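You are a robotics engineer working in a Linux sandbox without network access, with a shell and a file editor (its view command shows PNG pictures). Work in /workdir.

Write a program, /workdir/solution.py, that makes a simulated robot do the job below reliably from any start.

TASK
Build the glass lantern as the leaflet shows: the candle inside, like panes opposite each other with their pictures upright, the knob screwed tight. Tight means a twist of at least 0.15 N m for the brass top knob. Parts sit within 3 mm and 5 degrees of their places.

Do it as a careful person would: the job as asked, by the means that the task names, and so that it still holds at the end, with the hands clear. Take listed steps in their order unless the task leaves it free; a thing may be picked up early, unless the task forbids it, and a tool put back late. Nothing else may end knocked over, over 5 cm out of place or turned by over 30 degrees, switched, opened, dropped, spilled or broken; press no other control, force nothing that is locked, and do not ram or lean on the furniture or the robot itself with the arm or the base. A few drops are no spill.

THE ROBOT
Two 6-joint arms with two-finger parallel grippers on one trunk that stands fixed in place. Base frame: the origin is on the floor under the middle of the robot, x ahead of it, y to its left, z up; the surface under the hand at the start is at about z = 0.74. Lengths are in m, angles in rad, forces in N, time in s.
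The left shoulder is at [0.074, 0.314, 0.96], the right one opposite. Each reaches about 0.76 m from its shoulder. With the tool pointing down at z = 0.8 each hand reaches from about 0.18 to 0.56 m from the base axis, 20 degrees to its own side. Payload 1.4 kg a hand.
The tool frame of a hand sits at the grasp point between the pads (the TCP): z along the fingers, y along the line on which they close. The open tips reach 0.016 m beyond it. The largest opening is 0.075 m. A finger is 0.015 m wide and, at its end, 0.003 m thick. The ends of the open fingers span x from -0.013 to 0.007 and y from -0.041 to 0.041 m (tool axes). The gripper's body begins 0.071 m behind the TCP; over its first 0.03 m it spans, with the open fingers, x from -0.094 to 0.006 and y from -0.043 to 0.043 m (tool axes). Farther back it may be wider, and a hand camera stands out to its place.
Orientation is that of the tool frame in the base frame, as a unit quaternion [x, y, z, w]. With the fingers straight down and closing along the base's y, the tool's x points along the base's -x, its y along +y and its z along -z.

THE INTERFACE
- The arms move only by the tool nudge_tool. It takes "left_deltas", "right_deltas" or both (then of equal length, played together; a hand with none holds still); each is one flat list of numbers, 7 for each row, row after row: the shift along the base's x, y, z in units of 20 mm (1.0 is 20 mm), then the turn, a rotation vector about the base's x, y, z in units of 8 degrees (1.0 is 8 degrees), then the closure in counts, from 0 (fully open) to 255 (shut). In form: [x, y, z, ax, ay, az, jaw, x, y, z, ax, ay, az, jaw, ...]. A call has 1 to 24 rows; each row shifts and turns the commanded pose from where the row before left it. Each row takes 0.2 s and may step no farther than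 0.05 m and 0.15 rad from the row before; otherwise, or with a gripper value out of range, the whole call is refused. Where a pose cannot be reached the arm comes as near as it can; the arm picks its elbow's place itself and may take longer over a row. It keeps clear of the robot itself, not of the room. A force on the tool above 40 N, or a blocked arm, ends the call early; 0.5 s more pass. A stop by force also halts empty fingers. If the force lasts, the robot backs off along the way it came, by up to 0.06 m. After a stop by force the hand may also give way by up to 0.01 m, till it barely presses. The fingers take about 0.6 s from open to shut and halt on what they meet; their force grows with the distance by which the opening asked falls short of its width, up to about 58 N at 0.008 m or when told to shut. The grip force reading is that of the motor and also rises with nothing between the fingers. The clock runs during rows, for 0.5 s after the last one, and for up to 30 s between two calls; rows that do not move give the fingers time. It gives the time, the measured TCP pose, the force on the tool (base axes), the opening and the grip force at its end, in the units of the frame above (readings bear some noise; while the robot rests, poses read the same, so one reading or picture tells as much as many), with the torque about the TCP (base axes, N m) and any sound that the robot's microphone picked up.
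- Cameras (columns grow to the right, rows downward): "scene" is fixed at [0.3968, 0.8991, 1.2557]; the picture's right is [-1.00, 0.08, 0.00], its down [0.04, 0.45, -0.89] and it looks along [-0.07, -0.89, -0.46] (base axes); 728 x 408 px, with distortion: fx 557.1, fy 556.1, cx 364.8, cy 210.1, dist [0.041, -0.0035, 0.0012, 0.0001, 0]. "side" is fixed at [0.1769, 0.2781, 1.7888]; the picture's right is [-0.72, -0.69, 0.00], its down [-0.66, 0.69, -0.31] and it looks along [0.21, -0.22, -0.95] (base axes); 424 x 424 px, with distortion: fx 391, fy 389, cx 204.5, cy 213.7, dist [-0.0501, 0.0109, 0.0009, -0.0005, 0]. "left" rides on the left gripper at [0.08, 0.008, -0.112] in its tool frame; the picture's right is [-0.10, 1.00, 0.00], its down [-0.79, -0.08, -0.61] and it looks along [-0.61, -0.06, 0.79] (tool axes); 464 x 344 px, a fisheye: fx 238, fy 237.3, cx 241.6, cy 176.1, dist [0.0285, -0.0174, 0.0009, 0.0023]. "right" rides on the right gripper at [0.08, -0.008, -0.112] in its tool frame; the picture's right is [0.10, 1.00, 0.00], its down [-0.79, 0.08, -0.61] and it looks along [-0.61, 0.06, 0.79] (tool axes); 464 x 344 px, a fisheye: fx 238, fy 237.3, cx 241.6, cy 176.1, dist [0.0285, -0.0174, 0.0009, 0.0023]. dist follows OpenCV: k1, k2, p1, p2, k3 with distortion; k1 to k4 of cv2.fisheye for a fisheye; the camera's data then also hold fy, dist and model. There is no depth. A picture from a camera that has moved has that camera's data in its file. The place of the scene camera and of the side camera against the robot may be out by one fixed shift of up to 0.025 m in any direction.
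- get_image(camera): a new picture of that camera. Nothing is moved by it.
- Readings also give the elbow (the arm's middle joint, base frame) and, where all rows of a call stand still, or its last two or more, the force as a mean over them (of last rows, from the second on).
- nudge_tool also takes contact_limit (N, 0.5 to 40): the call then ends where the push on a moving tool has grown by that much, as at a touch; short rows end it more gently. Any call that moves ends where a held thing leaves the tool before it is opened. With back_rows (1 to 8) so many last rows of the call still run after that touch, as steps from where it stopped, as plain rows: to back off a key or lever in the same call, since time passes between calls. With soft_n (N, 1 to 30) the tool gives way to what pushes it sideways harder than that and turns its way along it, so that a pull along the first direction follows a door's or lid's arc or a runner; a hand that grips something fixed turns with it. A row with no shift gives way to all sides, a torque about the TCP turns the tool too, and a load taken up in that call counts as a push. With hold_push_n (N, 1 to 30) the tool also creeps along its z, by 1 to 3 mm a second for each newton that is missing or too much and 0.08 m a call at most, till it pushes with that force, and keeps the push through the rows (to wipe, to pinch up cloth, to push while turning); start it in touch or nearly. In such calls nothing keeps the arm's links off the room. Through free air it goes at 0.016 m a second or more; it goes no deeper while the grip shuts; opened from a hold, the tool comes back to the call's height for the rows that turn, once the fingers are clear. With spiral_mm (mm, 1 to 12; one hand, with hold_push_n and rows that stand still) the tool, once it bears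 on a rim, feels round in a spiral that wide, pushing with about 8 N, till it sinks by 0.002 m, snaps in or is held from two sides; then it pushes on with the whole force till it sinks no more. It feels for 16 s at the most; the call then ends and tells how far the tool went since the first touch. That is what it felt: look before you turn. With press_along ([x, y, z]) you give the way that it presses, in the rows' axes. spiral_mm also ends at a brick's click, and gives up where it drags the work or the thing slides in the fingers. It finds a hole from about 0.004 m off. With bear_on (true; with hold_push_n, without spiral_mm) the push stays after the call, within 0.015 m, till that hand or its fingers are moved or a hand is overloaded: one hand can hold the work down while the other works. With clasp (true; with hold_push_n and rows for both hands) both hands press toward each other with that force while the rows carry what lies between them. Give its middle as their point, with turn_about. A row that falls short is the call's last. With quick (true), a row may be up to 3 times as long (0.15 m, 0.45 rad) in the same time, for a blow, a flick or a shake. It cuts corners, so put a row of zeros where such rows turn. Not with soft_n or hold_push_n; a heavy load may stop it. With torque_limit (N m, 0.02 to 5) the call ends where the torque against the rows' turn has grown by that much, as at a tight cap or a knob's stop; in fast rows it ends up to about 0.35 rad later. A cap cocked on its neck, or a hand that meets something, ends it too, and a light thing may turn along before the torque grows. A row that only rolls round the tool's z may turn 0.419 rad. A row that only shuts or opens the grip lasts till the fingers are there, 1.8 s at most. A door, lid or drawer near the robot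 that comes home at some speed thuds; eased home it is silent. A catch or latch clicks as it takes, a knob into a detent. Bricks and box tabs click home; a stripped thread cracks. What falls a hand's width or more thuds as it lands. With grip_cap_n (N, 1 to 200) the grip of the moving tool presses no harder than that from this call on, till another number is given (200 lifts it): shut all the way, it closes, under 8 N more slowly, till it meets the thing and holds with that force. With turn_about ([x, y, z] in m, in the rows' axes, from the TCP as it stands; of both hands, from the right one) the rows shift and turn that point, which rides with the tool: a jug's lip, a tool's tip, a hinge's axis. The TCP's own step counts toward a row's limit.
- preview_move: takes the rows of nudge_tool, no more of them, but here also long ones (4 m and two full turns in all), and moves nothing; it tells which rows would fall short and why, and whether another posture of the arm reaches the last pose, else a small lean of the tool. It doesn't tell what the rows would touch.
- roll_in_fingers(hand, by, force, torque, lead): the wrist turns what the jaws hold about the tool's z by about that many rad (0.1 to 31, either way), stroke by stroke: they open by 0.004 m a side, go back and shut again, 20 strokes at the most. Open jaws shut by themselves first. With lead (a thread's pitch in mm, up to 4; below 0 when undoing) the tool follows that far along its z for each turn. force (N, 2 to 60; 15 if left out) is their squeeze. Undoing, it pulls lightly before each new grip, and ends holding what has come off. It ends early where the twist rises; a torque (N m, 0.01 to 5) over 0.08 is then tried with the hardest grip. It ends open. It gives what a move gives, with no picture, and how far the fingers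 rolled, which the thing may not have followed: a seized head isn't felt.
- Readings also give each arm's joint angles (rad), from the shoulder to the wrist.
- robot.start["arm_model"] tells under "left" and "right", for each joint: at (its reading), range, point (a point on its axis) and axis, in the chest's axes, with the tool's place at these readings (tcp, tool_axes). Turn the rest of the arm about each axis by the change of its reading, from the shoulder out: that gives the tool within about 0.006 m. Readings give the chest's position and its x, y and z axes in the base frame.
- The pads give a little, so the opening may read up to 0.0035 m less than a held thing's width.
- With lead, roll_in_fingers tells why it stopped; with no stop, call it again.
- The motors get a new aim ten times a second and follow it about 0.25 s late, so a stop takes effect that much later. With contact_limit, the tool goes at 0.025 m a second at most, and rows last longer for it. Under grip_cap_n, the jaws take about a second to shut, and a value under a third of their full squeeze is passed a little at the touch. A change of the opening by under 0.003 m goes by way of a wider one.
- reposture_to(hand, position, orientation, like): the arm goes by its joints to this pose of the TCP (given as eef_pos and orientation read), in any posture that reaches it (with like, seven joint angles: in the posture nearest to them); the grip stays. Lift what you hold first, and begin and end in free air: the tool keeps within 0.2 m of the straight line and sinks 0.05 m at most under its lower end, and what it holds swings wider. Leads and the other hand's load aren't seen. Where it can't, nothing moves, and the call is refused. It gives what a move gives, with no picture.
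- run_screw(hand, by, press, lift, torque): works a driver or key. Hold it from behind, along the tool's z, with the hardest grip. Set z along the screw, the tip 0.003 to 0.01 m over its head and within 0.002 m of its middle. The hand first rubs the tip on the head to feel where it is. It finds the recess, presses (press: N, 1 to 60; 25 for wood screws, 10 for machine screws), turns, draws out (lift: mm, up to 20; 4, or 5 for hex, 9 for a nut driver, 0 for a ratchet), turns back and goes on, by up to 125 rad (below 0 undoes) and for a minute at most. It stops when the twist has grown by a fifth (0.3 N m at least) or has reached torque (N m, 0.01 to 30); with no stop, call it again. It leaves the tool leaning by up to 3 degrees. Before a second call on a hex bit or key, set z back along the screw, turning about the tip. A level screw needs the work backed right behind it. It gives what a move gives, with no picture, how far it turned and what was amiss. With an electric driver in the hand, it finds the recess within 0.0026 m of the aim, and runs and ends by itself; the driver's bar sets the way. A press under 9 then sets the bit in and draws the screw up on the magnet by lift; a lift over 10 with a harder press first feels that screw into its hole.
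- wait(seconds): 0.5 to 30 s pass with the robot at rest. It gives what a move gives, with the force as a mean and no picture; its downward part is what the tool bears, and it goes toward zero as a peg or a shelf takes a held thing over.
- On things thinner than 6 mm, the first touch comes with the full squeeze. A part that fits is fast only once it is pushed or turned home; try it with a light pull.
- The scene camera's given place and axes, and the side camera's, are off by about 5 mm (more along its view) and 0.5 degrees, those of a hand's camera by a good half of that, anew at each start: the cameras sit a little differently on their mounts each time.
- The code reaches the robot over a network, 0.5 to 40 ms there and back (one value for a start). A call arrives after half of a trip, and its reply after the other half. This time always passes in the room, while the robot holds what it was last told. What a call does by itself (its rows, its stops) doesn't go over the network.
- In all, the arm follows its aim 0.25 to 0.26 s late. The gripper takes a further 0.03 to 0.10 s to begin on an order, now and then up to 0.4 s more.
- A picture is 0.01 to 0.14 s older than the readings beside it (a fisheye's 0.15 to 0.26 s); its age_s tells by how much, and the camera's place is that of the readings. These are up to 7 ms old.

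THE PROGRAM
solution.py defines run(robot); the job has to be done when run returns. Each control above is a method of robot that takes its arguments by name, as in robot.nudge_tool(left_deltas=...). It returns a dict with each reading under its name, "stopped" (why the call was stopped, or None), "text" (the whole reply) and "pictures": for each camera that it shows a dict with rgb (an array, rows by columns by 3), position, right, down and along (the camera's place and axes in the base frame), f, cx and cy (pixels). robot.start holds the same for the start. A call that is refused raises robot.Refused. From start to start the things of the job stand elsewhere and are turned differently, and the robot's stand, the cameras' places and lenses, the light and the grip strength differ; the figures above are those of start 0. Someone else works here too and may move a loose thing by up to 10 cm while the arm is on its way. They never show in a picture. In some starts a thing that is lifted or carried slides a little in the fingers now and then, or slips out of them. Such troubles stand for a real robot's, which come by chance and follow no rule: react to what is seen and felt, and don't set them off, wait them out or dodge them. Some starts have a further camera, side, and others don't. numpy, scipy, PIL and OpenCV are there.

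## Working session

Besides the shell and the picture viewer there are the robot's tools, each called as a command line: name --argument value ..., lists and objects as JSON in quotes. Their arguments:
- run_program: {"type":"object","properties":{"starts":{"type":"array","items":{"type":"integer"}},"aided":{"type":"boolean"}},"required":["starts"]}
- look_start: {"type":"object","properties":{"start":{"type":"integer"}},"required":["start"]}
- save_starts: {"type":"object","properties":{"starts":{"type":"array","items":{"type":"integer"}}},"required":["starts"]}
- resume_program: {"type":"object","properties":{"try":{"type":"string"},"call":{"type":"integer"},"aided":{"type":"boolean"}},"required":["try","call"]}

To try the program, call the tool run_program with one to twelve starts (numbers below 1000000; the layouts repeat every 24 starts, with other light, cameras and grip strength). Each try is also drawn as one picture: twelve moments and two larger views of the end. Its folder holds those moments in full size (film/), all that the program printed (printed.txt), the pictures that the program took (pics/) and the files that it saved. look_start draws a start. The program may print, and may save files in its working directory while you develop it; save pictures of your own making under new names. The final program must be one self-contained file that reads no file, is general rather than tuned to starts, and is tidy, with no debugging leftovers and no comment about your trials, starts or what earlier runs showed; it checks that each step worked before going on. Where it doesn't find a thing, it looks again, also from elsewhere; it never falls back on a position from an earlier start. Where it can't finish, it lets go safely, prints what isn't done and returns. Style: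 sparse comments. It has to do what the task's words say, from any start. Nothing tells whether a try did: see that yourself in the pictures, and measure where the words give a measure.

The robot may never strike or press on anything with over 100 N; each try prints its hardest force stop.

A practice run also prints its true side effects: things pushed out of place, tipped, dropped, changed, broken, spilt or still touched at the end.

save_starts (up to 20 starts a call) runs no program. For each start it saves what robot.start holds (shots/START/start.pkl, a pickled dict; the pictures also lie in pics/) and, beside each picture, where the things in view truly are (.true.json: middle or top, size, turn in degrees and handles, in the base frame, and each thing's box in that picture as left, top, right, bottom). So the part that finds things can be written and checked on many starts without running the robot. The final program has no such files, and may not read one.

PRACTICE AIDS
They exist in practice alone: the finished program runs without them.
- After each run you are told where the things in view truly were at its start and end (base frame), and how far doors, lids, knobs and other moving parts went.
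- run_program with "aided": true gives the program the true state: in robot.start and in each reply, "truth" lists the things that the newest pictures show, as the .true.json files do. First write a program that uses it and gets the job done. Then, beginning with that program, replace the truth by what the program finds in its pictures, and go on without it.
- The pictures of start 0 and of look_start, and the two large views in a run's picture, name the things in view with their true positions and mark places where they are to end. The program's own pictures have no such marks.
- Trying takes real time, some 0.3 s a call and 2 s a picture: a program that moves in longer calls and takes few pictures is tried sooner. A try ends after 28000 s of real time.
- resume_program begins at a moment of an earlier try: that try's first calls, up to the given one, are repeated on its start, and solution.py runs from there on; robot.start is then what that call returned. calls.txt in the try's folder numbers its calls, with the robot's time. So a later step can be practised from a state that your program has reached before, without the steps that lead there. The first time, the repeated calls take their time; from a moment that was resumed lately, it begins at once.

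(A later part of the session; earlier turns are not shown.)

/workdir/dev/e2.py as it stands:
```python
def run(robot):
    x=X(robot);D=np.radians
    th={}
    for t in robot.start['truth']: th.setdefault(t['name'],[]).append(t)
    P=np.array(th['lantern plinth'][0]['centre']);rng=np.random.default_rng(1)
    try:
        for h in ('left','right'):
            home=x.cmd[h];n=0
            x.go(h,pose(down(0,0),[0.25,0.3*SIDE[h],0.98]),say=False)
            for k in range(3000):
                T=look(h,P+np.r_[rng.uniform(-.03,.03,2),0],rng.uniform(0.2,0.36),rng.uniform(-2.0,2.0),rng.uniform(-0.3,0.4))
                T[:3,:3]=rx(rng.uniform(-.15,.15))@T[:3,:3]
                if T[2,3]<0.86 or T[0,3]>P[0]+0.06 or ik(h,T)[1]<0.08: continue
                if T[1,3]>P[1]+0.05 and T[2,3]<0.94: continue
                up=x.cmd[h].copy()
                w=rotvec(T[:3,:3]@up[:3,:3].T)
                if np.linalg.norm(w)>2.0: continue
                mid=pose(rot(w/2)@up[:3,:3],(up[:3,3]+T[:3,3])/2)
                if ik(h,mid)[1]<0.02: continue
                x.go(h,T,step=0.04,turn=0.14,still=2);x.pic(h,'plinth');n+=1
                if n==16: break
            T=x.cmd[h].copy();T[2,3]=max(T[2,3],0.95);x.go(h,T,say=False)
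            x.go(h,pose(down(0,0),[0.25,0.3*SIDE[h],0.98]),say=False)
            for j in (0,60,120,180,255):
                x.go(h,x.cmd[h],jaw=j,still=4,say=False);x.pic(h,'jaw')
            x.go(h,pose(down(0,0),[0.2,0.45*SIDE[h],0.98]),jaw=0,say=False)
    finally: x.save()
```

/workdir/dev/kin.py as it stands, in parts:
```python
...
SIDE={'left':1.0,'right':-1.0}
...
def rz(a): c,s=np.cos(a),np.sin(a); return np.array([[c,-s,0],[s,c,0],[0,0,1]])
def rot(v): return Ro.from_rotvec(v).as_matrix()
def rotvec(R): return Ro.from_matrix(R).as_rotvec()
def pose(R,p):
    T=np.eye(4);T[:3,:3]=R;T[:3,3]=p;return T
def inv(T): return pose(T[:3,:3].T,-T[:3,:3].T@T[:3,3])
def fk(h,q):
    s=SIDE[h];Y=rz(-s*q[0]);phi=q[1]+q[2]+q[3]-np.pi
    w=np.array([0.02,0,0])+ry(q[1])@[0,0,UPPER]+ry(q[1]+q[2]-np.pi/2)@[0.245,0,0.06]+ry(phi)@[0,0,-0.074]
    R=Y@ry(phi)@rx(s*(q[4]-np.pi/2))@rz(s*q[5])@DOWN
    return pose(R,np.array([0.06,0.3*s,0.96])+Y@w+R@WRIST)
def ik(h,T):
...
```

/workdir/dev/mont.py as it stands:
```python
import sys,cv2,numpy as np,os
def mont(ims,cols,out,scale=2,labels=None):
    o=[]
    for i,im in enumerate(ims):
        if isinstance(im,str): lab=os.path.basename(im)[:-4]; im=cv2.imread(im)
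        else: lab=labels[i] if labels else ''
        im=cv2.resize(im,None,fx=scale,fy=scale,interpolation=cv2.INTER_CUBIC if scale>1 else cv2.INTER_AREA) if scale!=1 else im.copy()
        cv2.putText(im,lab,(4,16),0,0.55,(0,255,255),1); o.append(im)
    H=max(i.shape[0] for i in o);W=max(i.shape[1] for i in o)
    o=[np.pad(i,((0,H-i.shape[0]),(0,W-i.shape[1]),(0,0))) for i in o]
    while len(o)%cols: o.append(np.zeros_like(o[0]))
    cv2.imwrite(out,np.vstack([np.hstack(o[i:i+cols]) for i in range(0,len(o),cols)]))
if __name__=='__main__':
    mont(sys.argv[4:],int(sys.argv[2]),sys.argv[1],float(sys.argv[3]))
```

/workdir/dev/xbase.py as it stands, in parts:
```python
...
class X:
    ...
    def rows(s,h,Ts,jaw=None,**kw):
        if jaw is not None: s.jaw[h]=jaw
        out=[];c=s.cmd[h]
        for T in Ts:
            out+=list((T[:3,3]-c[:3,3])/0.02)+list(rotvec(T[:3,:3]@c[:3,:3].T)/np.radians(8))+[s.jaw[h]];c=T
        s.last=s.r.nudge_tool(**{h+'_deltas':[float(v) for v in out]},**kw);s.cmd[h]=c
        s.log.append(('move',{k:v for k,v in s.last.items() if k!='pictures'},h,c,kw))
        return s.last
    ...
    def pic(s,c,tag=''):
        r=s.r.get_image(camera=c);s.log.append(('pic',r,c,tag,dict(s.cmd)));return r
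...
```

```bash
cd /workdir; cat > /tmp/e.py <<'E'
import sys; sys.path.insert(0,'/workdir/dev')
from kin import *
import pickle
np.set_printoptions(precision=3,suppress=True,linewidth=160)
for s in (14,9):
    L=pickle.load(open(f'/workdir/runs/004_start{s}/log.pkl','rb'))
    prev=None
    for e in L:
        if e[0]=='move':
            r,h,c=e[1:4]
            if np.linalg.norm(np.array(r[h+'_eef_pos'])-c[:3,3])>0.01:
                print('prev',prev[:3,3],ik(h,prev),'cmd',c[:3,3],ik(h,c));print(r['stopped']);print([l for l in r['text'].split('\n') if not l.startswith(('right_','chest'))]);break
            prev=c
E
python3 /tmp/e.py
```

```text
prev [0.25 0.3  0.98] (array([-0.   , -0.145,  1.96 ,  1.327,  1.571, -0.   ]), np.float64(0.20900640685117944)) cmd [0.282 0.004 0.898] (array([0.877, 0.534, 1.466, 1.165, 1.665, 0.914]), np.float64(0.3709598384243715))
None
['clock: 3.7', 'left_eef_pos: [0.2745, 0.06, 0.9124]', 'left_orientation: [-0.015, 0.999, 0.031, 0.023]', 'left_ft_force: [-0.6, 0.3, 0.0]', 'left_ft_torque: [-0.03, 0.0, -0.05]', 'left_opening: 0.0748', 'left_finger_force: 0.0', 'left_joint angles: [0.782, 0.34, 0.0, 1.688, 1.126, 1.648, 0.813]', 'left_elbow: [0.137, 0.2226, 1.212]', 'left hand out of reach, approached as far as the arm can: row 7 (row 7: the arm would meet the other arm; short by 0.018 m and 0.0 rad)', "left joints allow a turn about the tool's z of: [0.0, -1.222]"]
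prev [0.25 0.3  0.98] (array([-0.   , -0.145,  1.96 ,  1.327,  1.571,  0.   ]), np.float64(0.20900640685117944)) cmd [0.348 0.091 0.898] (array([0.601, 0.488, 1.536, 1.114, 1.668, 0.637]), np.float64(0.42170673124277247))
None
['clock: 4.1', 'left_eef_pos: [0.3443, 0.0997, 0.9011]', 'left_orientation: [-0.018, 0.999, 0.033, 0.03]', 'left_ft_force: [-1.1, 1.1, -0.5]', 'left_ft_torque: [-0.01, 0.01, -0.02]', 'left_opening: 0.075', 'left_finger_force: 0.1', 'left_joint angles: [0.583, 0.447, 0.0, 1.583, 1.1, 1.66, 0.62]', 'left_elbow: [0.1739, 0.2271, 1.1985]', 'left hand out of reach, approached as far as the arm can: row 7 (row 7: the arm would meet the other arm; short by 0.01 m and 0.0 rad)', "left joints allow a turn about the tool's z of: [0.0, -1.396]"]
```

```bash
cd /workdir/dev; cat > vis0.py <<'E'
from kin import *
import cv2
def apply(T,P): return P@T[:3,:3].T+T[:3,3]
def twist(x): return pose(rot(x[3:]),x[:3])
def untwist(T): return np.r_[T[:3,3],rotvec(T[:3,:3])]
def mount(h):
    s=SIDE[h];R=np.array([[-0.0975*s,-0.7875,-0.6086],[0.9952,-0.0774*s,-0.0593*s],[0,-0.6116,0.7912]])
    U,_,V=np.linalg.svd(R);return pose(U@V,[0.08,0.0076*s,-0.1122])
class View:
    def __init__(s,pic):
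        s.rgb=pic['rgb'];s.f=np.array([pic['f'],pic['fy']]);s.c=np.array([pic['cx'],pic['cy']]);s.k=np.array(pic['dist'])
        U,_,V=np.linalg.svd(np.c_[pic['right'],pic['down'],pic['along']]);s.read=pose(U@V,pic['position'])
        s.img=cv2.GaussianBlur(s.rgb.astype(np.float32),(0,0),0.6);s.h,s.w=s.rgb.shape[:2]
        lg=np.log(cv2.GaussianBlur(s.img,(0,0),1.0)+25);gx=cv2.Sobel(lg,-1,1,0,scale=1/8);gy=cv2.Sobel(lg,-1,0,1,scale=1/8)
        s.G=np.dstack([(gx*gx).sum(2),(gx*gy).sum(2),(gy*gy).sum(2)])
    def project(s,P):
        r=np.hypot(P[...,0],P[...,1])+1e-12;t=np.arctan2(r,P[...,2]);u=np.minimum(t*t,2.5)
        d=t*(1+u*(s.k[0]+u*(s.k[1]+u*(s.k[2]+u*s.k[3]))))
        return P[...,:2]*(d/r)[...,None]*s.f+s.c
    def rays(s,uv):
        m=(np.asarray(uv,float)-s.c)/s.f;d=np.linalg.norm(m,axis=-1)+1e-12;t=d.copy()
        for _ in range(5):
            u=t*t;t=d/(1+u*(s.k[0]+u*(s.k[1]+u*(s.k[2]+u*s.k[3]))))
        return np.concatenate([m*(np.sin(t)/d)[...,None],np.cos(t)[...,None]],-1)
    def sample(s,img,uv):
        uv=uv.astype(np.float32);return cv2.remap(img,uv[...,0],uv[...,1],cv2.INTER_CUBIC,borderMode=cv2.BORDER_REPLICATE)
    def free(s,uv):
        u,v=uv[...,0],uv[...,1]
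        ok=(u>3)&(u<s.w-4)&(v>3)&(v<s.h-4)&(np.hypot(u-232,v-172)<250)
        return ok&~s.mask[np.clip(v.astype(int),0,s.h-1),np.clip(u.astype(int),0,s.w-1)]
    def peaks(s,uv,n,reach):
        t=np.arange(-reach-1,reach+1.01,0.5);tan=n[:,::-1]*[1,-1]
        base=uv[:,None]+t[None,:,None]*n[:,None]
        p=sum(s.sample(s.img,base+a*tan[:,None]) for a in (-1,0,1))/3
        g=np.linalg.norm(p[:,2:]-p[:,:-2],axis=2);lev=np.sqrt(p[:,1:-1].mean(2).clip(0)+25)
        a,b,c=g[:,:-2],g[:,1:-1],g[:,2:]
        pos=t[2:-2]+0.25*(a-c)/np.minimum(a-2*b+c,-1e-6)
        return pos,np.where((b>a)&(b>=c),b/lev[:,1:-1],0)
class Shape:
    def __init__(s): s.P=[];s.D=[];s.A=[];s.B=[];s.id=[];s.boxes=[];s.n=0
    def line(s,a,b,n1,n2,step=0.003):
        a,b=np.array(a,float),np.array(b,float);L=np.linalg.norm(b-a);k=max(2,int(L/step));m=min(0.0015/L,0.25)
        for t in np.linspace(m,1-m,k): s.P.append(a+t*(b-a));s.D.append((b-a)/L);s.A.append(n1);s.B.append(n2);s.id.append(s.n)
        s.n+=1
    def box(s,lo,hi,step=0.004,bottom=True):
        lo,hi=np.array(lo,float),np.array(hi,float);s.boxes.append((lo,hi));E=np.eye(3)
        for i in range(3):
            j,k=(i+1)%3,(i+2)%3
            for a in (-1,1):
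                for b in (-1,1):
                    p=lo.copy();p[j]=(hi if a>0 else lo)[j];p[k]=(hi if b>0 else lo)[k];q=p.copy();q[i]=hi[i]
                    if not bottom and i!=2 and p[2]==lo[2]: continue
                    s.line(p,q,a*E[j],b*E[k],step)
    def rect(s,x,y,z,a,b,step=0.0025):
        c=[(x-a,y-b,z),(x+a,y-b,z),(x+a,y+b,z),(x-a,y+b,z)]
        for i in range(4): s.line(c[i],c[(i+1)%4],[0,0,1],[0,0,1],step)
    def circle(s,r,z,n=48):
        for t in np.arange(n)*2*np.pi/n:
            s.P.append([r*np.cos(t),r*np.sin(t),z]);s.D.append([-np.sin(t),np.cos(t),0]);s.A.append([0,0,1]);s.B.append([0,0,1]);s.id.append(s.n)
        s.n+=1
    def done(s):
        s.P,s.D,s.A,s.B,s.id=map(np.array,(s.P,s.D,s.A,s.B,s.id));return s
    def contour(s,eye):
        v=eye-s.P;v/=np.linalg.norm(v,axis=1)[:,None];ok=np.maximum((v*s.A).sum(1),(v*s.B).sum(1))>0.05
        for lo,hi in s.boxes:
            a,b=(lo+2e-4-s.P)/(v+1e-12),(hi-2e-4-s.P)/(v+1e-12)
            t0,t1=np.minimum(a,b).max(1),np.maximum(a,b).min(1);ok&=~((t0<t1)&(t1>0))
        return np.flatnonzero(ok)
def edges(v,sh,T):
    i=sh.contour(inv(T)[:3,3]);Q=apply(T,sh.P[i]);uv=v.project(Q);d=v.project(Q+1e-4*sh.D[i]@T[:3,:3].T)-uv
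    n=d[:,::-1]*[1,-1];n/=np.linalg.norm(n,axis=1)[:,None]+1e-12;ok=v.free(uv)
    return i[ok],uv[ok],n[ok]
def coarse(v,sh,T,R=30):
    i,uv,n=edges(v,sh,T);g=np.mgrid[-R:R+1,-R:R+1].reshape(2,-1).T
    p=np.round(uv[None]+g[:,None]).astype(int);G=v.G[p[...,1].clip(0,v.h-1),p[...,0].clip(0,v.w-1)]
    e=np.sqrt(np.maximum((G*np.c_[n[:,0]**2,2*n[:,0]*n[:,1],n[:,1]**2]).sum(2),0));sc=(np.minimum(e,0.15)*v.free(p)).mean(1);k=sc.argmax()
    a=v.rays(uv.mean(0));b=v.rays(uv.mean(0)+g[k]);return pose(rot(np.cross(a,b)),0)@T,sc[k]
def fit(v,sh,T,sched=(6,5,4,3,2,2,1.5,1,1)):
    for sg in sched:
        i,uv,n=edges(v,sh,T)
        if len(i)<20: return T,np.zeros((6,6)),0,None
        pos,st=v.peaks(uv,n,int(sg)+2)
        w=np.minimum(st,1.5)*(st>0.25)*np.exp(-0.5*(pos/sg)**2);k=w.argmax(1);ar=np.arange(len(i));r=pos[ar,k];w=np.minimum(st[ar,k],1)*(w[ar,k]>0)
        J=np.array([((v.project(apply(T@twist(1e-5*e),sh.P[i]))-uv)*n).sum(1)/1e-5 for e in np.eye(6)]).T
        x=np.zeros(6)
        for _ in range(3):
            W=w/(1+((r-J@x)/(0.4*sg))**2);H=J.T@(J*W[:,None]);x=np.linalg.solve(H+np.diag([1e3]*3+[30]*3),J.T@(W*r))
        T=T@twist(x)
    res=r-J@x
    return T,H,np.mean((abs(res)<0.7)&(w>0)),(i,uv+n*r[:,None],n,W,res)
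def plinth(a=0.05,h=0.007,r=0.027,H=0.07,th=0.026):
    s=Shape();s.box([-H,-H,-th],[H,H,0]);s.circle(r,0)
    for x in (-a,a):
        for y in (-a,a): s.rect(x,y,0,h,h)
    return s.done()
def draw(v,items,z=3,crop=None):
    im=cv2.resize(v.rgb[...,::-1],None,fx=z,fy=z,interpolation=cv2.INTER_CUBIC);allp=[]
    for uv,col in items:
        for p in (uv+0.5)*z-0.5: cv2.circle(im,(int(p[0]*16),int(p[1]*16)),12,col,-1,cv2.LINE_AA,4)
        allp.append(uv)
    if crop:
        c=(np.vstack(allp).mean(0)*z).astype(int);x=np.clip(c[0]-crop//2,0,im.shape[1]-crop);y=np.clip(c[1]-crop//2,0,im.shape[0]-crop);im=im[y:y+crop,x:x+crop]
    return im
def load(run):
    import pickle
    L=pickle.load(open(f'/workdir/runs/{run}/log.pkl','rb'));out=[];last=L[0][1];th={}
    for t in last.get('truth',[]): th.setdefault(t['name'],[]).append(t)
    for e in L:
        if e[0]=='move': last=e[1]
        if e[0]=='pic' and e[2] in SIDE:
            h=e[2];v=View(e[1]['pictures'][h]);v.hand=h;v.tag=e[3];v.q=np.delete(last[h+'_joint angles'],2);v.open=last[h+'_opening'];v.last=last;v.truth=e[1].get('truth');v.cmd=e[4][h];out.append(v)
    for h in SIDE:
        vs=[v for v in out if v.hand==h and v.open>0.07]
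        if not vs: continue
        m=np.percentile([v.img.max(2) for v in vs],90,axis=0)<(80);m[250:]=True
        m=cv2.dilate(m.astype(np.uint8),np.ones((7,7)))>0
        for v in out:
            if v.hand==h: v.mask=m
    return out,th
E
cat > /tmp/f.py <<'E'
import sys; sys.path.insert(0,'/workdir/dev')
from vis0 import *
from mont import mont
import pickle
np.set_printoptions(precision=3,suppress=True,linewidth=160)
sh=plinth();res={};ims=[]
for s in (14,23,11,9):
    vs,th=load(f'004_start{s}');t=th['lantern plinth'][0];W=pose(rz(np.radians(t['yaw'])),np.add(t['centre'],[0,0,0.013]))
    for v in vs:
        if v.tag!='plinth': continue
        T0=inv(v.read)@W
        if len(edges(v,sh,T0)[0])<50: continue
        best=None
        for a in (-0.06,0,0.06):
            T,sc=coarse(v,sh,T0@pose(rz(a),0))
            if best is None or sc>best[1]: best=T,sc
        T,H,q,m=fit(v,sh,best[0])
        if m is None: continue
        if q>0.6: res.setdefault((s,v.hand),[]).append((v,T,H,m,W))
        if s==23 and len(ims)<12 and v.hand=='right': ims.append(draw(v,[(edges(v,sh,T)[1],(0,255,0))],3,480))
        if s==23:
            tool=W@inv(T)@inv(mount(v.hand));rd=fk(v.hand,v.q)
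            print(s,v.hand,'%.2f'%q,len(m[0]),(tool[:3,3]-rd[:3,3])*1e3,np.degrees(rotvec(tool[:3,:3]@rd[:3,:3].T)),v.q)
print({k:len(r) for k,r in res.items()})
pickle.dump(res,open('/tmp/plfit.pkl','wb'));mont(ims[:6],3,'/workdir/v/a.png',1)
E
python3 /tmp/f.py
```

```text
23 left 0.87 284 [ 5.591 13.318 -5.042] [ 4.456  1.043 -3.584] [0.983 0.358 1.719 1.089 1.656 1.019]
23 left 0.88 285 [ 6.705 14.367 -4.547] [ 5.45   1.346 -3.474] [1.126 0.522 1.587 1.056 1.848 1.543]
23 left 0.91 269 [ 3.822 12.689 -3.903] [ 3.076  1.194 -3.963] [0.887 0.578 1.426 1.309 1.485 1.178]
23 left 0.91 284 [ 4.911 13.621 -8.1  ] [ 5.042  0.984 -3.439] [1.066 0.436 1.709 0.888 1.623 1.67 ]
23 left 0.84 249 [ 5.43  15.088 -4.166] [ 3.584  1.489 -3.882] [0.88  0.386 1.813 0.963 1.583 0.873]
23 left 0.97 287 [ 5.339  9.02  -3.433] [ 3.785  2.073 -3.99 ] [ 0.808  0.613  1.37   1.208  1.693 -0.998]
23 left 0.93 228 [ 3.101 12.107 -1.958] [ 2.407  1.3   -4.25 ] [0.813 0.705 1.335 1.395 1.559 0.536]
23 left 0.76 338 [ 6.008 13.878 -7.915] [ 5.133  1.315 -3.501] [1.    0.545 1.576 1.07  1.778 1.703]
23 left 0.83 279 [ 3.334 13.415 -5.972] [ 4.584  1.362 -3.929] [0.901 0.422 1.792 0.84  1.56  1.07 ]
23 left 0.82 277 [ 5.909 12.596 -3.204] [ 4.296  1.276 -3.41 ] [0.909 0.349 1.854 0.955 1.677 0.38 ]
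23 left 0.90 320 [ 3.517 12.891 -7.786] [ 4.635  1.08  -3.449] [0.883 0.22  1.866 0.934 1.531 1.243]
23 left 0.97 300 [ 2.241  9.472 -3.191] [ 2.796  1.105 -3.811] [0.737 0.497 1.44  1.408 1.377 0.433]
23 left 0.92 289 [ 3.143 10.618 -2.134] [ 2.938  1.404 -3.657] [0.759 0.665 1.346 1.344 1.522 0.248]
23 left 0.93 270 [ 5.209 11.373 -8.36 ] [ 4.169  1.134 -3.602] [0.918 0.552 1.419 1.225 1.459 1.744]
23 left 0.82 274 [ 6.443 14.008 -7.078] [ 5.424  1.008 -3.405] [1.124 0.559 1.538 1.051 1.813 1.702]
23 left 0.97 298 [ 4.632  8.76  -7.215] [ 3.584  1.312 -3.522] [0.808 0.653 1.126 1.447 1.389 1.506]
23 right 0.92 302 [ 2.74  -5.011 10.251] [-1.087  0.344 -3.935] [ 0.595  0.52   1.459  1.227  1.639 -1.206]
23 right 0.85 266 [  1.964 -10.228   3.666] [-0.592  1.821 -3.702] [ 0.737  0.063  2.22   0.6    1.433 -0.271]
23 right 0.95 259 [ 6.673 -7.527  6.557] [-1.242  0.692 -3.607] [0.824 0.59  1.433 1.25  1.532 0.086]
23 right 0.89 255 [ 4.869 -6.962  4.969] [-1.635  0.029 -3.978] [0.88  0.698 1.326 1.279 1.52  0.623]
23 right 0.92 257 [  0.948 -10.897   0.874] [-1.667  1.308 -3.617] [0.792 0.503 1.637 0.881 1.337 1.796]
23 right 0.75 262 [  2.609 -10.931   2.323] [-0.67   0.577 -3.699] [1.176 0.48  1.684 0.86  1.817 1.37 ]
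23 right 0.92 259 [ 4.454 -6.366  4.549] [-2.17   0.654 -3.776] [0.887 0.572 1.504 1.164 1.468 1.192]
23 right 0.76 268 [ 0.42  -8.092  5.656] [-0.799  1.482 -3.613] [ 0.653  0.208  2.028  0.775  1.464 -0.642]
23 right 0.82 307 [ 1.103 -7.353  5.081] [-0.74   1.042 -3.876] [ 0.703  0.422  1.55   1.115  1.503 -0.531]
23 right 0.82 304 [ 1.97  -9.449  5.434] [-1.022  0.914 -3.963] [0.888 0.302 1.85  0.944 1.623 0.564]
23 right 0.90 208 [ 3.851 -4.896  3.551] [-0.039  0.639 -3.561] [ 0.789  0.771  1.241  1.295  1.772 -0.939]
23 right 0.98 256 [ 8.173 -7.807  6.813] [-0.822  1.242 -3.399] [0.78  0.546 1.367 1.419 1.552 0.314]
23 right 0.90 282 [  1.721 -11.224   7.993] [-1.251  1.992 -3.917] [1.007 0.262 1.925 0.771 1.618 0.843]
23 right 0.81 258 [  3.59  -10.655   1.855] [-1.629  0.727 -3.924] [1.07  0.429 1.621 1.023 1.597 1.756]
23 right 0.85 315 [ 1.785 -6.857  4.766] [-0.758  1.031 -3.633] [ 0.684  0.206  1.822  1.079  1.497 -0.326]
23 right 0.92 298 [ 2.354 -4.396  8.591] [-1.002  0.985 -3.555] [ 0.621  0.483  1.47   1.19   1.574 -0.948]
{(14, 'left'): 12, (14, 'right'): 16, (23, 'left'): 16, (23, 'right'): 16, (11, 'left'): 16, (11, 'right'): 16, (9, 'left'): 16, (9, 'right'): 16}
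```

View /workdir/v/a.png

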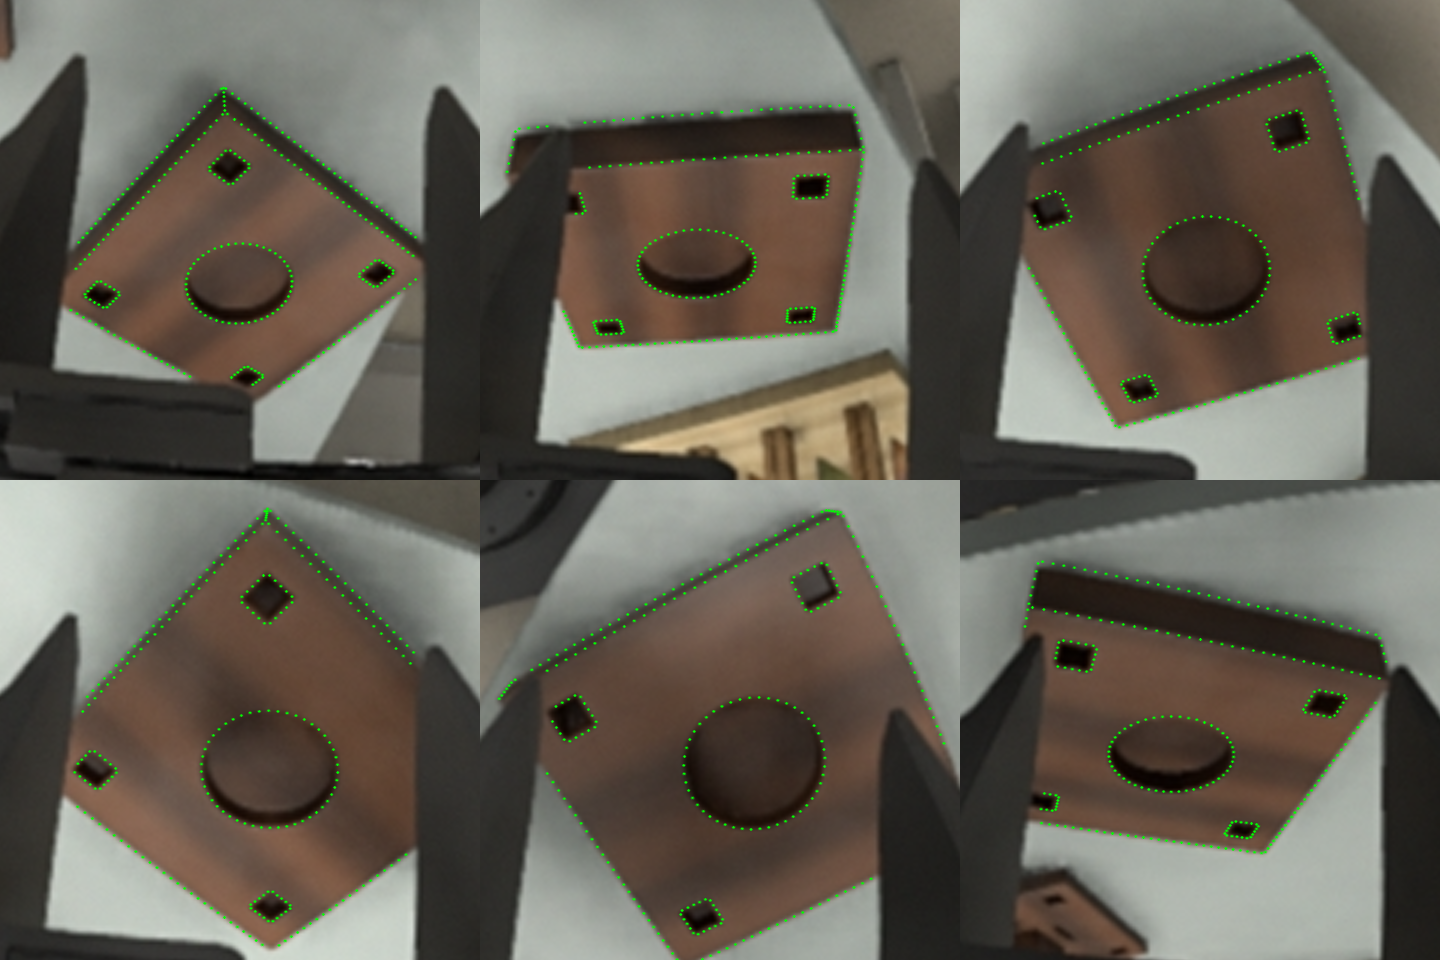

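```bash
cd /workdir/dev; cat > /tmp/g.py <<'E'
import sys; sys.path.insert(0,'/workdir/dev')
from vis0 import *
import pickle
from scipy.optimize import least_squares
np.set_printoptions(precision=3,suppress=True,linewidth=160)
res=pickle.load(open('/tmp/plfit.pkl','rb'))
g0=np.array([0.05,0.007,0.027,0.026]);mk=lambda g:plinth(g[0],g[1],g[2],0.07,g[3])
sh=mk(g0);dP=[(mk(g0+1e-6*e).P-sh.P)/1e-6 for e in np.eye(4)]
for key,R in res.items():
    A=np.zeros((7,7));b=np.zeros(7)
    for v,T,H,(i,p,n,W,r),_ in R:
        uv=v.project(apply(T,sh.P[i]));r=((p-uv)*n).sum(1)
        J=np.array([((v.project(apply(T@twist(1e-5*e),sh.P[i]))-uv)*n).sum(1)/1e-5 for e in np.eye(6)]).T
        G=np.array([((v.project(apply(T,sh.P[i]+1e-5*d[i]))-uv)*n).sum(1)/1e-5 for d in dP]).T*1e-3
        l1=v.sample(v.img,(p+1.5*n)[None])[0].mean(1);l0=v.sample(v.img,(p-1.5*n)[None])[0].mean(1)
        con=(l1-l0)/(l1+l0)
        ray=v.rays(p);th=np.arccos(ray[:,2])
        G=np.c_[G,con,n*0][:,:7];G[:,5]=((p-v.c)*n).sum(1)/100*th**2;G[:,6]=0
        K=np.linalg.solve(J.T@(J*W[:,None]),(J*W[:,None]).T);Gp=G-J@(K@G);rp=r-J@(K@r)
        A+=Gp.T@(Gp*W[:,None]);b+=Gp.T@(W*rp)
    x=np.linalg.solve(A+1e-6*np.eye(7),b);print(key,'a,h,r,th',g0*1e3+x[:4],'bias',x[4:6],'rms',np.sqrt(np.average(r**2,weights=W)))
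E
python3 /tmp/g.py
```

```text
(14, 'left') a,h,r,th [50.204  6.742 26.918 24.322] bias [-0.239 -0.009] rms 0.27542561015008743
(14, 'right') a,h,r,th [50.117  6.854 26.959 24.931] bias [-0.416  0.423] rms 0.28382160726858596
(23, 'left') a,h,r,th [50.176  6.79  26.996 24.245] bias [-0.322  0.909] rms 0.22191215751997231
(23, 'right') a,h,r,th [50.184  6.877 27.066 25.035] bias [-0.58  1.33] rms 0.2525610167968232
(11, 'left') a,h,r,th [50.043  6.786 26.871 23.747] bias [-0.404 -1.628] rms 0.2401673589376626
(11, 'right') a,h,r,th [50.074  6.836 27.015 24.469] bias [-0.978 -1.105] rms 0.3207897194481955
(9, 'left') a,h,r,th [50.168  6.758 26.84  24.258] bias [-0.322 -0.127] rms 0.21286682054689096
(9, 'right') a,h,r,th [50.044  6.859 26.809 24.341] bias [-0.684 -1.924] rms 0.3110326748940055
```

```bash
cd /workdir/dev; cat > /tmp/g.py <<'E'
import sys; sys.path.insert(0,'/workdir/dev')
from vis0 import *
import pickle
np.set_printoptions(precision=2,suppress=True,linewidth=200)
res=pickle.load(open('/tmp/plfit.pkl','rb'))
g0=np.array([0.05,0.007,0.027,0.026]);mk=lambda g:plinth(g[0],g[1],g[2],0.07,g[3])
sh=mk(g0);dP=[(mk(g0+1e-6*e).P-sh.P)/1e-6 for e in np.eye(4)]
for key,R in res.items():
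    A=np.zeros((10,10));b=np.zeros(10);rr=0;nn=0
    print(key,R[0][0].f,R[0][0].c,R[0][0].k)
    for v,T,H,(i,p,n,W,r),_ in R:
        uv=v.project(apply(T,sh.P[i]));r=((p-uv)*n).sum(1)
        J=np.array([((v.project(apply(T@twist(1e-5*e),sh.P[i]))-uv)*n).sum(1)/1e-5 for e in np.eye(6)]).T
        G=np.array([((v.project(apply(T,sh.P[i]+1e-5*d[i]))-uv)*n).sum(1)/1e-5 for d in dP]).T*1e-3
        l1=v.sample(v.img,(p+1.5*n)[None])[0].mean(1);l0=v.sample(v.img,(p-1.5*n)[None])[0].mean(1)
        con=(l1-l0)/(l1+l0)
        ray=v.rays(p);th=np.arccos(ray[:,2])
        G=np.c_[G,con,((p-v.c)*n).sum(1)/100,n,(p-v.c)[:,0]*n[:,0]/100,((p-v.c)*n).sum(1)/100*th**2]
        K=np.linalg.solve(J.T@(J*W[:,None]),(J*W[:,None]).T);Gp=G-J@(K@G);rp=r-J@(K@r)
        A+=Gp.T@(Gp*W[:,None]);b+=Gp.T@(W*rp);rr+=(W*rp**2).sum();nn+=W.sum()
    for m in (5,9,10):
        x=np.linalg.solve(A[:m,:m],b[:m]);print('  a,h,r,th',g0*1e3+x[:4],'bias,f%,cx,cy,asp,k1',x[4:],'rms %.3f'%np.sqrt((rr-x@b[:m])/nn), (0.25*np.sqrt(np.diag(np.linalg.inv(A[:m,:m]))))[4:] if m==10 else '')
E
python3 /tmp/g.py
```

```text
(14, 'left') [238.  237.3] [241.6 176.1] [ 0.03 -0.02  0.    0.  ]
  a,h,r,th [50.2   6.74 26.92 24.32] bias,f%,cx,cy,asp,k1 [-0.24] rms 0.185 
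  a,h,r,th [50.2   6.84 26.99 23.98] bias,f%,cx,cy,asp,k1 [-0.36  3.75 -0.65  7.75 -0.24] rms 0.175 
  a,h,r,th [50.2   6.84 26.99 23.92] bias,f%,cx,cy,asp,k1 [-0.36  4.   -0.39  7.   -0.25 -0.53] rms 0.174 [0.04 0.32 0.96 0.97 0.05 0.17]
(14, 'right') [238.  237.3] [241.6 176.1] [ 0.03 -0.02  0.    0.  ]
  a,h,r,th [50.11  6.85 26.95 24.91] bias,f%,cx,cy,asp,k1 [-0.41] rms 0.218 
  a,h,r,th [50.1   6.88 26.96 25.26] bias,f%,cx,cy,asp,k1 [-0.45  1.77 -1.56  8.5   0.45] rms 0.210 
  a,h,r,th [50.11  6.88 26.97 25.29] bias,f%,cx,cy,asp,k1 [-0.45  1.72 -1.51  8.75  0.47  0.44] rms 0.210 [0.03 0.26 0.89 1.07 0.07 0.4 ]
(23, 'left') [238.  237.3] [241.6 176.1] [ 0.03 -0.02  0.    0.  ]
  a,h,r,th [50.17  6.78 26.98 24.23] bias,f%,cx,cy,asp,k1 [-0.31] rms 0.194 
  a,h,r,th [50.17  6.84 27.02 23.97] bias,f%,cx,cy,asp,k1 [-0.37  3.11  1.06  8.02 -0.  ] rms 0.181 
  a,h,r,th [50.17  6.84 27.03 23.98] bias,f%,cx,cy,asp,k1 [-0.37  3.09  1.04  8.1   0.    0.24] rms 0.181 [0.03 0.22 0.79 0.99 0.06 0.44]
(23, 'right') [238.  237.3] [241.6 176.1] [ 0.03 -0.02  0.    0.  ]
  a,h,r,th [50.18  6.87 27.05 25.  ] bias,f%,cx,cy,asp,k1 [-0.57] rms 0.198 
  a,h,r,th [50.17  6.91 27.06 25.2 ] bias,f%,cx,cy,asp,k1 [-0.61  2.67 -0.22  9.97  0.4 ] rms 0.187 
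  a,h,r,th [50.18  6.91 27.07 25.33] bias,f%,cx,cy,asp,k1 [-0.61  2.42  0.28 10.9   0.49  1.7 ] rms 0.187 [0.03 0.29 1.02 1.32 0.09 0.45]
(11, 'left') [238.  237.3] [241.6 176.1] [ 0.03 -0.02  0.    0.  ]
  a,h,r,th [50.05  6.8  26.91 23.78] bias,f%,cx,cy,asp,k1 [-0.42] rms 0.186 
  a,h,r,th [50.05  6.81 26.92 23.82] bias,f%,cx,cy,asp,k1 [-0.43  1.75  0.93  6.44  0.15] rms 0.180 
  a,h,r,th [50.04  6.81 26.9  23.7 ] bias,f%,cx,cy,asp,k1 [-0.43  1.87  0.8   5.19  0.07 -1.51] rms 0.179 [0.03 0.25 0.82 1.02 0.07 0.36]
(11, 'right') [238.  237.3] [241.6 176.1] [ 0.03 -0.02  0.    0.  ]
  a,h,r,th [50.08  6.84 27.04 24.48] bias,f%,cx,cy,asp,k1 [-0.99] rms 0.218 
  a,h,r,th [50.07  6.88 27.06 24.71] bias,f%,cx,cy,asp,k1 [-1.03  2.46 -0.7  12.25  0.39] rms 0.208 
  a,h,r,th [50.07  6.88 27.06 24.69] bias,f%,cx,cy,asp,k1 [-1.03  2.48 -0.62 12.08  0.37 -0.22] rms 0.208 [0.04 0.32 1.01 1.32 0.1  0.45]
(9, 'left') [238.  237.3] [241.6 176.1] [ 0.03 -0.02  0.    0.  ]
  a,h,r,th [50.17  6.76 26.84 24.28] bias,f%,cx,cy,asp,k1 [-0.33] rms 0.191 
  a,h,r,th [50.17  6.87 26.92 23.94] bias,f%,cx,cy,asp,k1 [-0.48  3.09  3.92  7.19  0.02] rms 0.180 
  a,h,r,th [50.17  6.86 26.92 23.93] bias,f%,cx,cy,asp,k1 [-0.48  3.15  3.66  6.69  0.02 -0.15] rms 0.180 [0.04 0.26 0.71 0.78 0.05 0.09]
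(9, 'right') [238.  237.3] [241.6 176.1] [ 0.03 -0.02  0.    0.  ]
  a,h,r,th [50.05  6.87 26.85 24.36] bias,f%,cx,cy,asp,k1 [-0.7] rms 0.205 
  a,h,r,th [50.04  6.86 26.82 24.92] bias,f%,cx,cy,asp,k1 [-0.68 -1.06  1.52  2.63  0.95] rms 0.203 
  a,h,r,th [50.04  6.85 26.8  24.78] bias,f%,cx,cy,asp,k1 [-0.68 -0.85  1.96  1.88  0.74 -1.32] rms 0.203 [0.03 0.42 1.17 1.28 0.23 0.51]
```

```bash
cd /workdir/dev; cat > /tmp/g2.py <<'E'
import sys; sys.path.insert(0,'/workdir/dev')
from vis0 import *
import pickle
np.set_printoptions(precision=2,suppress=True,linewidth=200)
res=pickle.load(open('/tmp/plfit.pkl','rb'))
g0=np.array([0.05,0.0068,0.027,0.026]);mk=lambda g:plinth(g[0],g[1],g[2],0.07,g[3])
sh=mk(g0);dP=[(mk(g0+1e-6*e).P-sh.P)/1e-6 for e in np.eye(4)]
for gam in (1.6,2.2):
  print('gamma',gam)
  for key,R in res.items():
    A=np.zeros((10,10));b=np.zeros(10);rr=0;nn=0
    for v,T,H,_,_ in R:
        v.img=cv2.GaussianBlur(((v.rgb/128)**gam*128).astype(np.float32),(0,0),0.6)
        T,H,_,(i,p,n,W,r)=fit(v,sh,T,(2,1,1))
        uv=v.project(apply(T,sh.P[i]));r=((p-uv)*n).sum(1)
        J=np.array([((v.project(apply(T@twist(1e-5*e),sh.P[i]))-uv)*n).sum(1)/1e-5 for e in np.eye(6)]).T
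        G=np.array([((v.project(apply(T,sh.P[i]+1e-5*d[i]))-uv)*n).sum(1)/1e-5 for d in dP]).T*1e-3
        f=v.rgb.astype(np.float32);l1=v.sample(f,(p+1.5*n)[None])[0].mean(1);l0=v.sample(f,(p-1.5*n)[None])[0].mean(1)
        con=(l1-l0)/(l1+l0)
        ray=v.rays(p);th=np.arccos(ray[:,2])
        G=np.c_[G,con,((p-v.c)*n).sum(1)/100,n,(p-v.c)[:,0]*n[:,0]/100,((p-v.c)*n).sum(1)/100*th**2]
        K=np.linalg.solve(J.T@(J*W[:,None]),(J*W[:,None]).T);Gp=G-J@(K@G);rp=r-J@(K@r)
        A+=Gp.T@(Gp*W[:,None]);b+=Gp.T@(W*rp);rr+=(W*rp**2).sum();nn+=W.sum()
    s=''
    for m in (5,9):
        x=np.linalg.solve(A[:m,:m],b[:m]);s+=f" {g0*1e3+x[:4]} {x[4:]} rms {np.sqrt((rr-x@b[:m])/nn):.3f}"
    print(key,s)
E
python3 /tmp/g2.py; python3 -c "
import cv2,numpy as np
a=cv2.imread('/workdir/runs/003_start0/pics/047_left.png')[30:120,200:340]
b=cv2.imread('/workdir/runs/003_start0/pics/055_left.png')[165:255,200:340]
c=cv2.imread('/workdir/runs/003_start0/pics/040_left.png')[90:180,215:355]
d=cv2.imread('/workdir/runs/003_start0/pics/076_right.png')[70:160,170:310]
f=lambda x:cv2.resize((255*(x/255.)**0.7).astype(np.uint8),None,fx=6,fy=6,interpolation=cv2.INTER_CUBIC)
cv2.imwrite('/workdir/v/a.png',np.vstack([np.hstack([f(a),f(b)]),np.hstack([f(c),f(d)])]))"
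```

```text
gamma 1.6
(14, 'left')  [nan nan nan nan] [nan] rms nan [nan nan nan nan] [nan nan nan nan nan] rms nan
(14, 'right')  [50.1   6.81 26.93 24.65] [-0.14] rms 0.204 [50.09  6.85 26.96 24.91] [-0.18  1.78 -1.81  7.63  0.33] rms 0.198
(23, 'left')  [nan nan nan nan] [nan] rms nan [nan nan nan nan] [nan nan nan nan nan] rms nan
(23, 'right')  [50.15  6.84 26.99 24.69] [-0.19] rms 0.186 [50.14  6.88 27.01 24.9 ] [-0.23  2.44 -0.41  9.29  0.36] rms 0.176
(11, 'left')  [nan nan nan nan] [nan] rms nan [nan nan nan nan] [nan nan nan nan nan] rms nan
(11, 'right')  [50.06  6.82 27.01 24.54] [-0.46] rms 0.201 [50.05  6.87 27.04 24.83] [-0.53  2.29 -1.18 10.53  0.38] rms 0.191
(9, 'left')  [50.15  6.72 26.84 24.35] [-0.03] rms 0.184 [50.16  6.81 26.91 24.04] [-0.16  2.88  3.64  6.85  0.04] rms 0.174
(9, 'right')  [nan nan nan nan] [nan] rms nan [nan nan nan nan] [nan nan nan nan nan] rms nan
gamma 2.2
(14, 'left')  [nan nan nan nan] [nan] rms nan [nan nan nan nan] [nan nan nan nan nan] rms nan
(14, 'right')  [50.08  6.8  26.93 24.47] [0.04] rms 0.199 [50.07  6.85 26.96 24.66] [-0.01  2.01 -1.8   7.27  0.24] rms 0.192
(23, 'left')  [nan nan nan nan] [nan] rms nan [nan nan nan nan] [nan nan nan nan nan] rms nan
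(23, 'right')  [50.13  6.83 26.97 24.66] [0.05] rms 0.185 [50.12  6.88 27.01 24.86] [-0.02  2.59 -0.55  9.36  0.32] rms 0.175
(11, 'left')  [nan nan nan nan] [nan] rms nan [nan nan nan nan] [nan nan nan nan nan] rms nan
(11, 'right')  [nan nan nan nan] [nan] rms nan [nan nan nan nan] [nan nan nan nan nan] rms nan
(9, 'left')  [50.14  6.72 26.83 24.45] [0.18] rms 0.184 [50.14  6.81 26.91 24.19] [0.04 2.9  3.89 6.79 0.07] rms 0.174
(9, 'right')  [50.05  6.81 26.83 24.5 ] [-0.01] rms 0.193 [50.04  6.81 26.82 24.92] [-0.01 -0.66  1.03  0.47  0.71] rms 0.192/tmp/g2.py:19: RuntimeWarning: invalid value encountered in divide
  con=(l1-l0)/(l1+l0)
```

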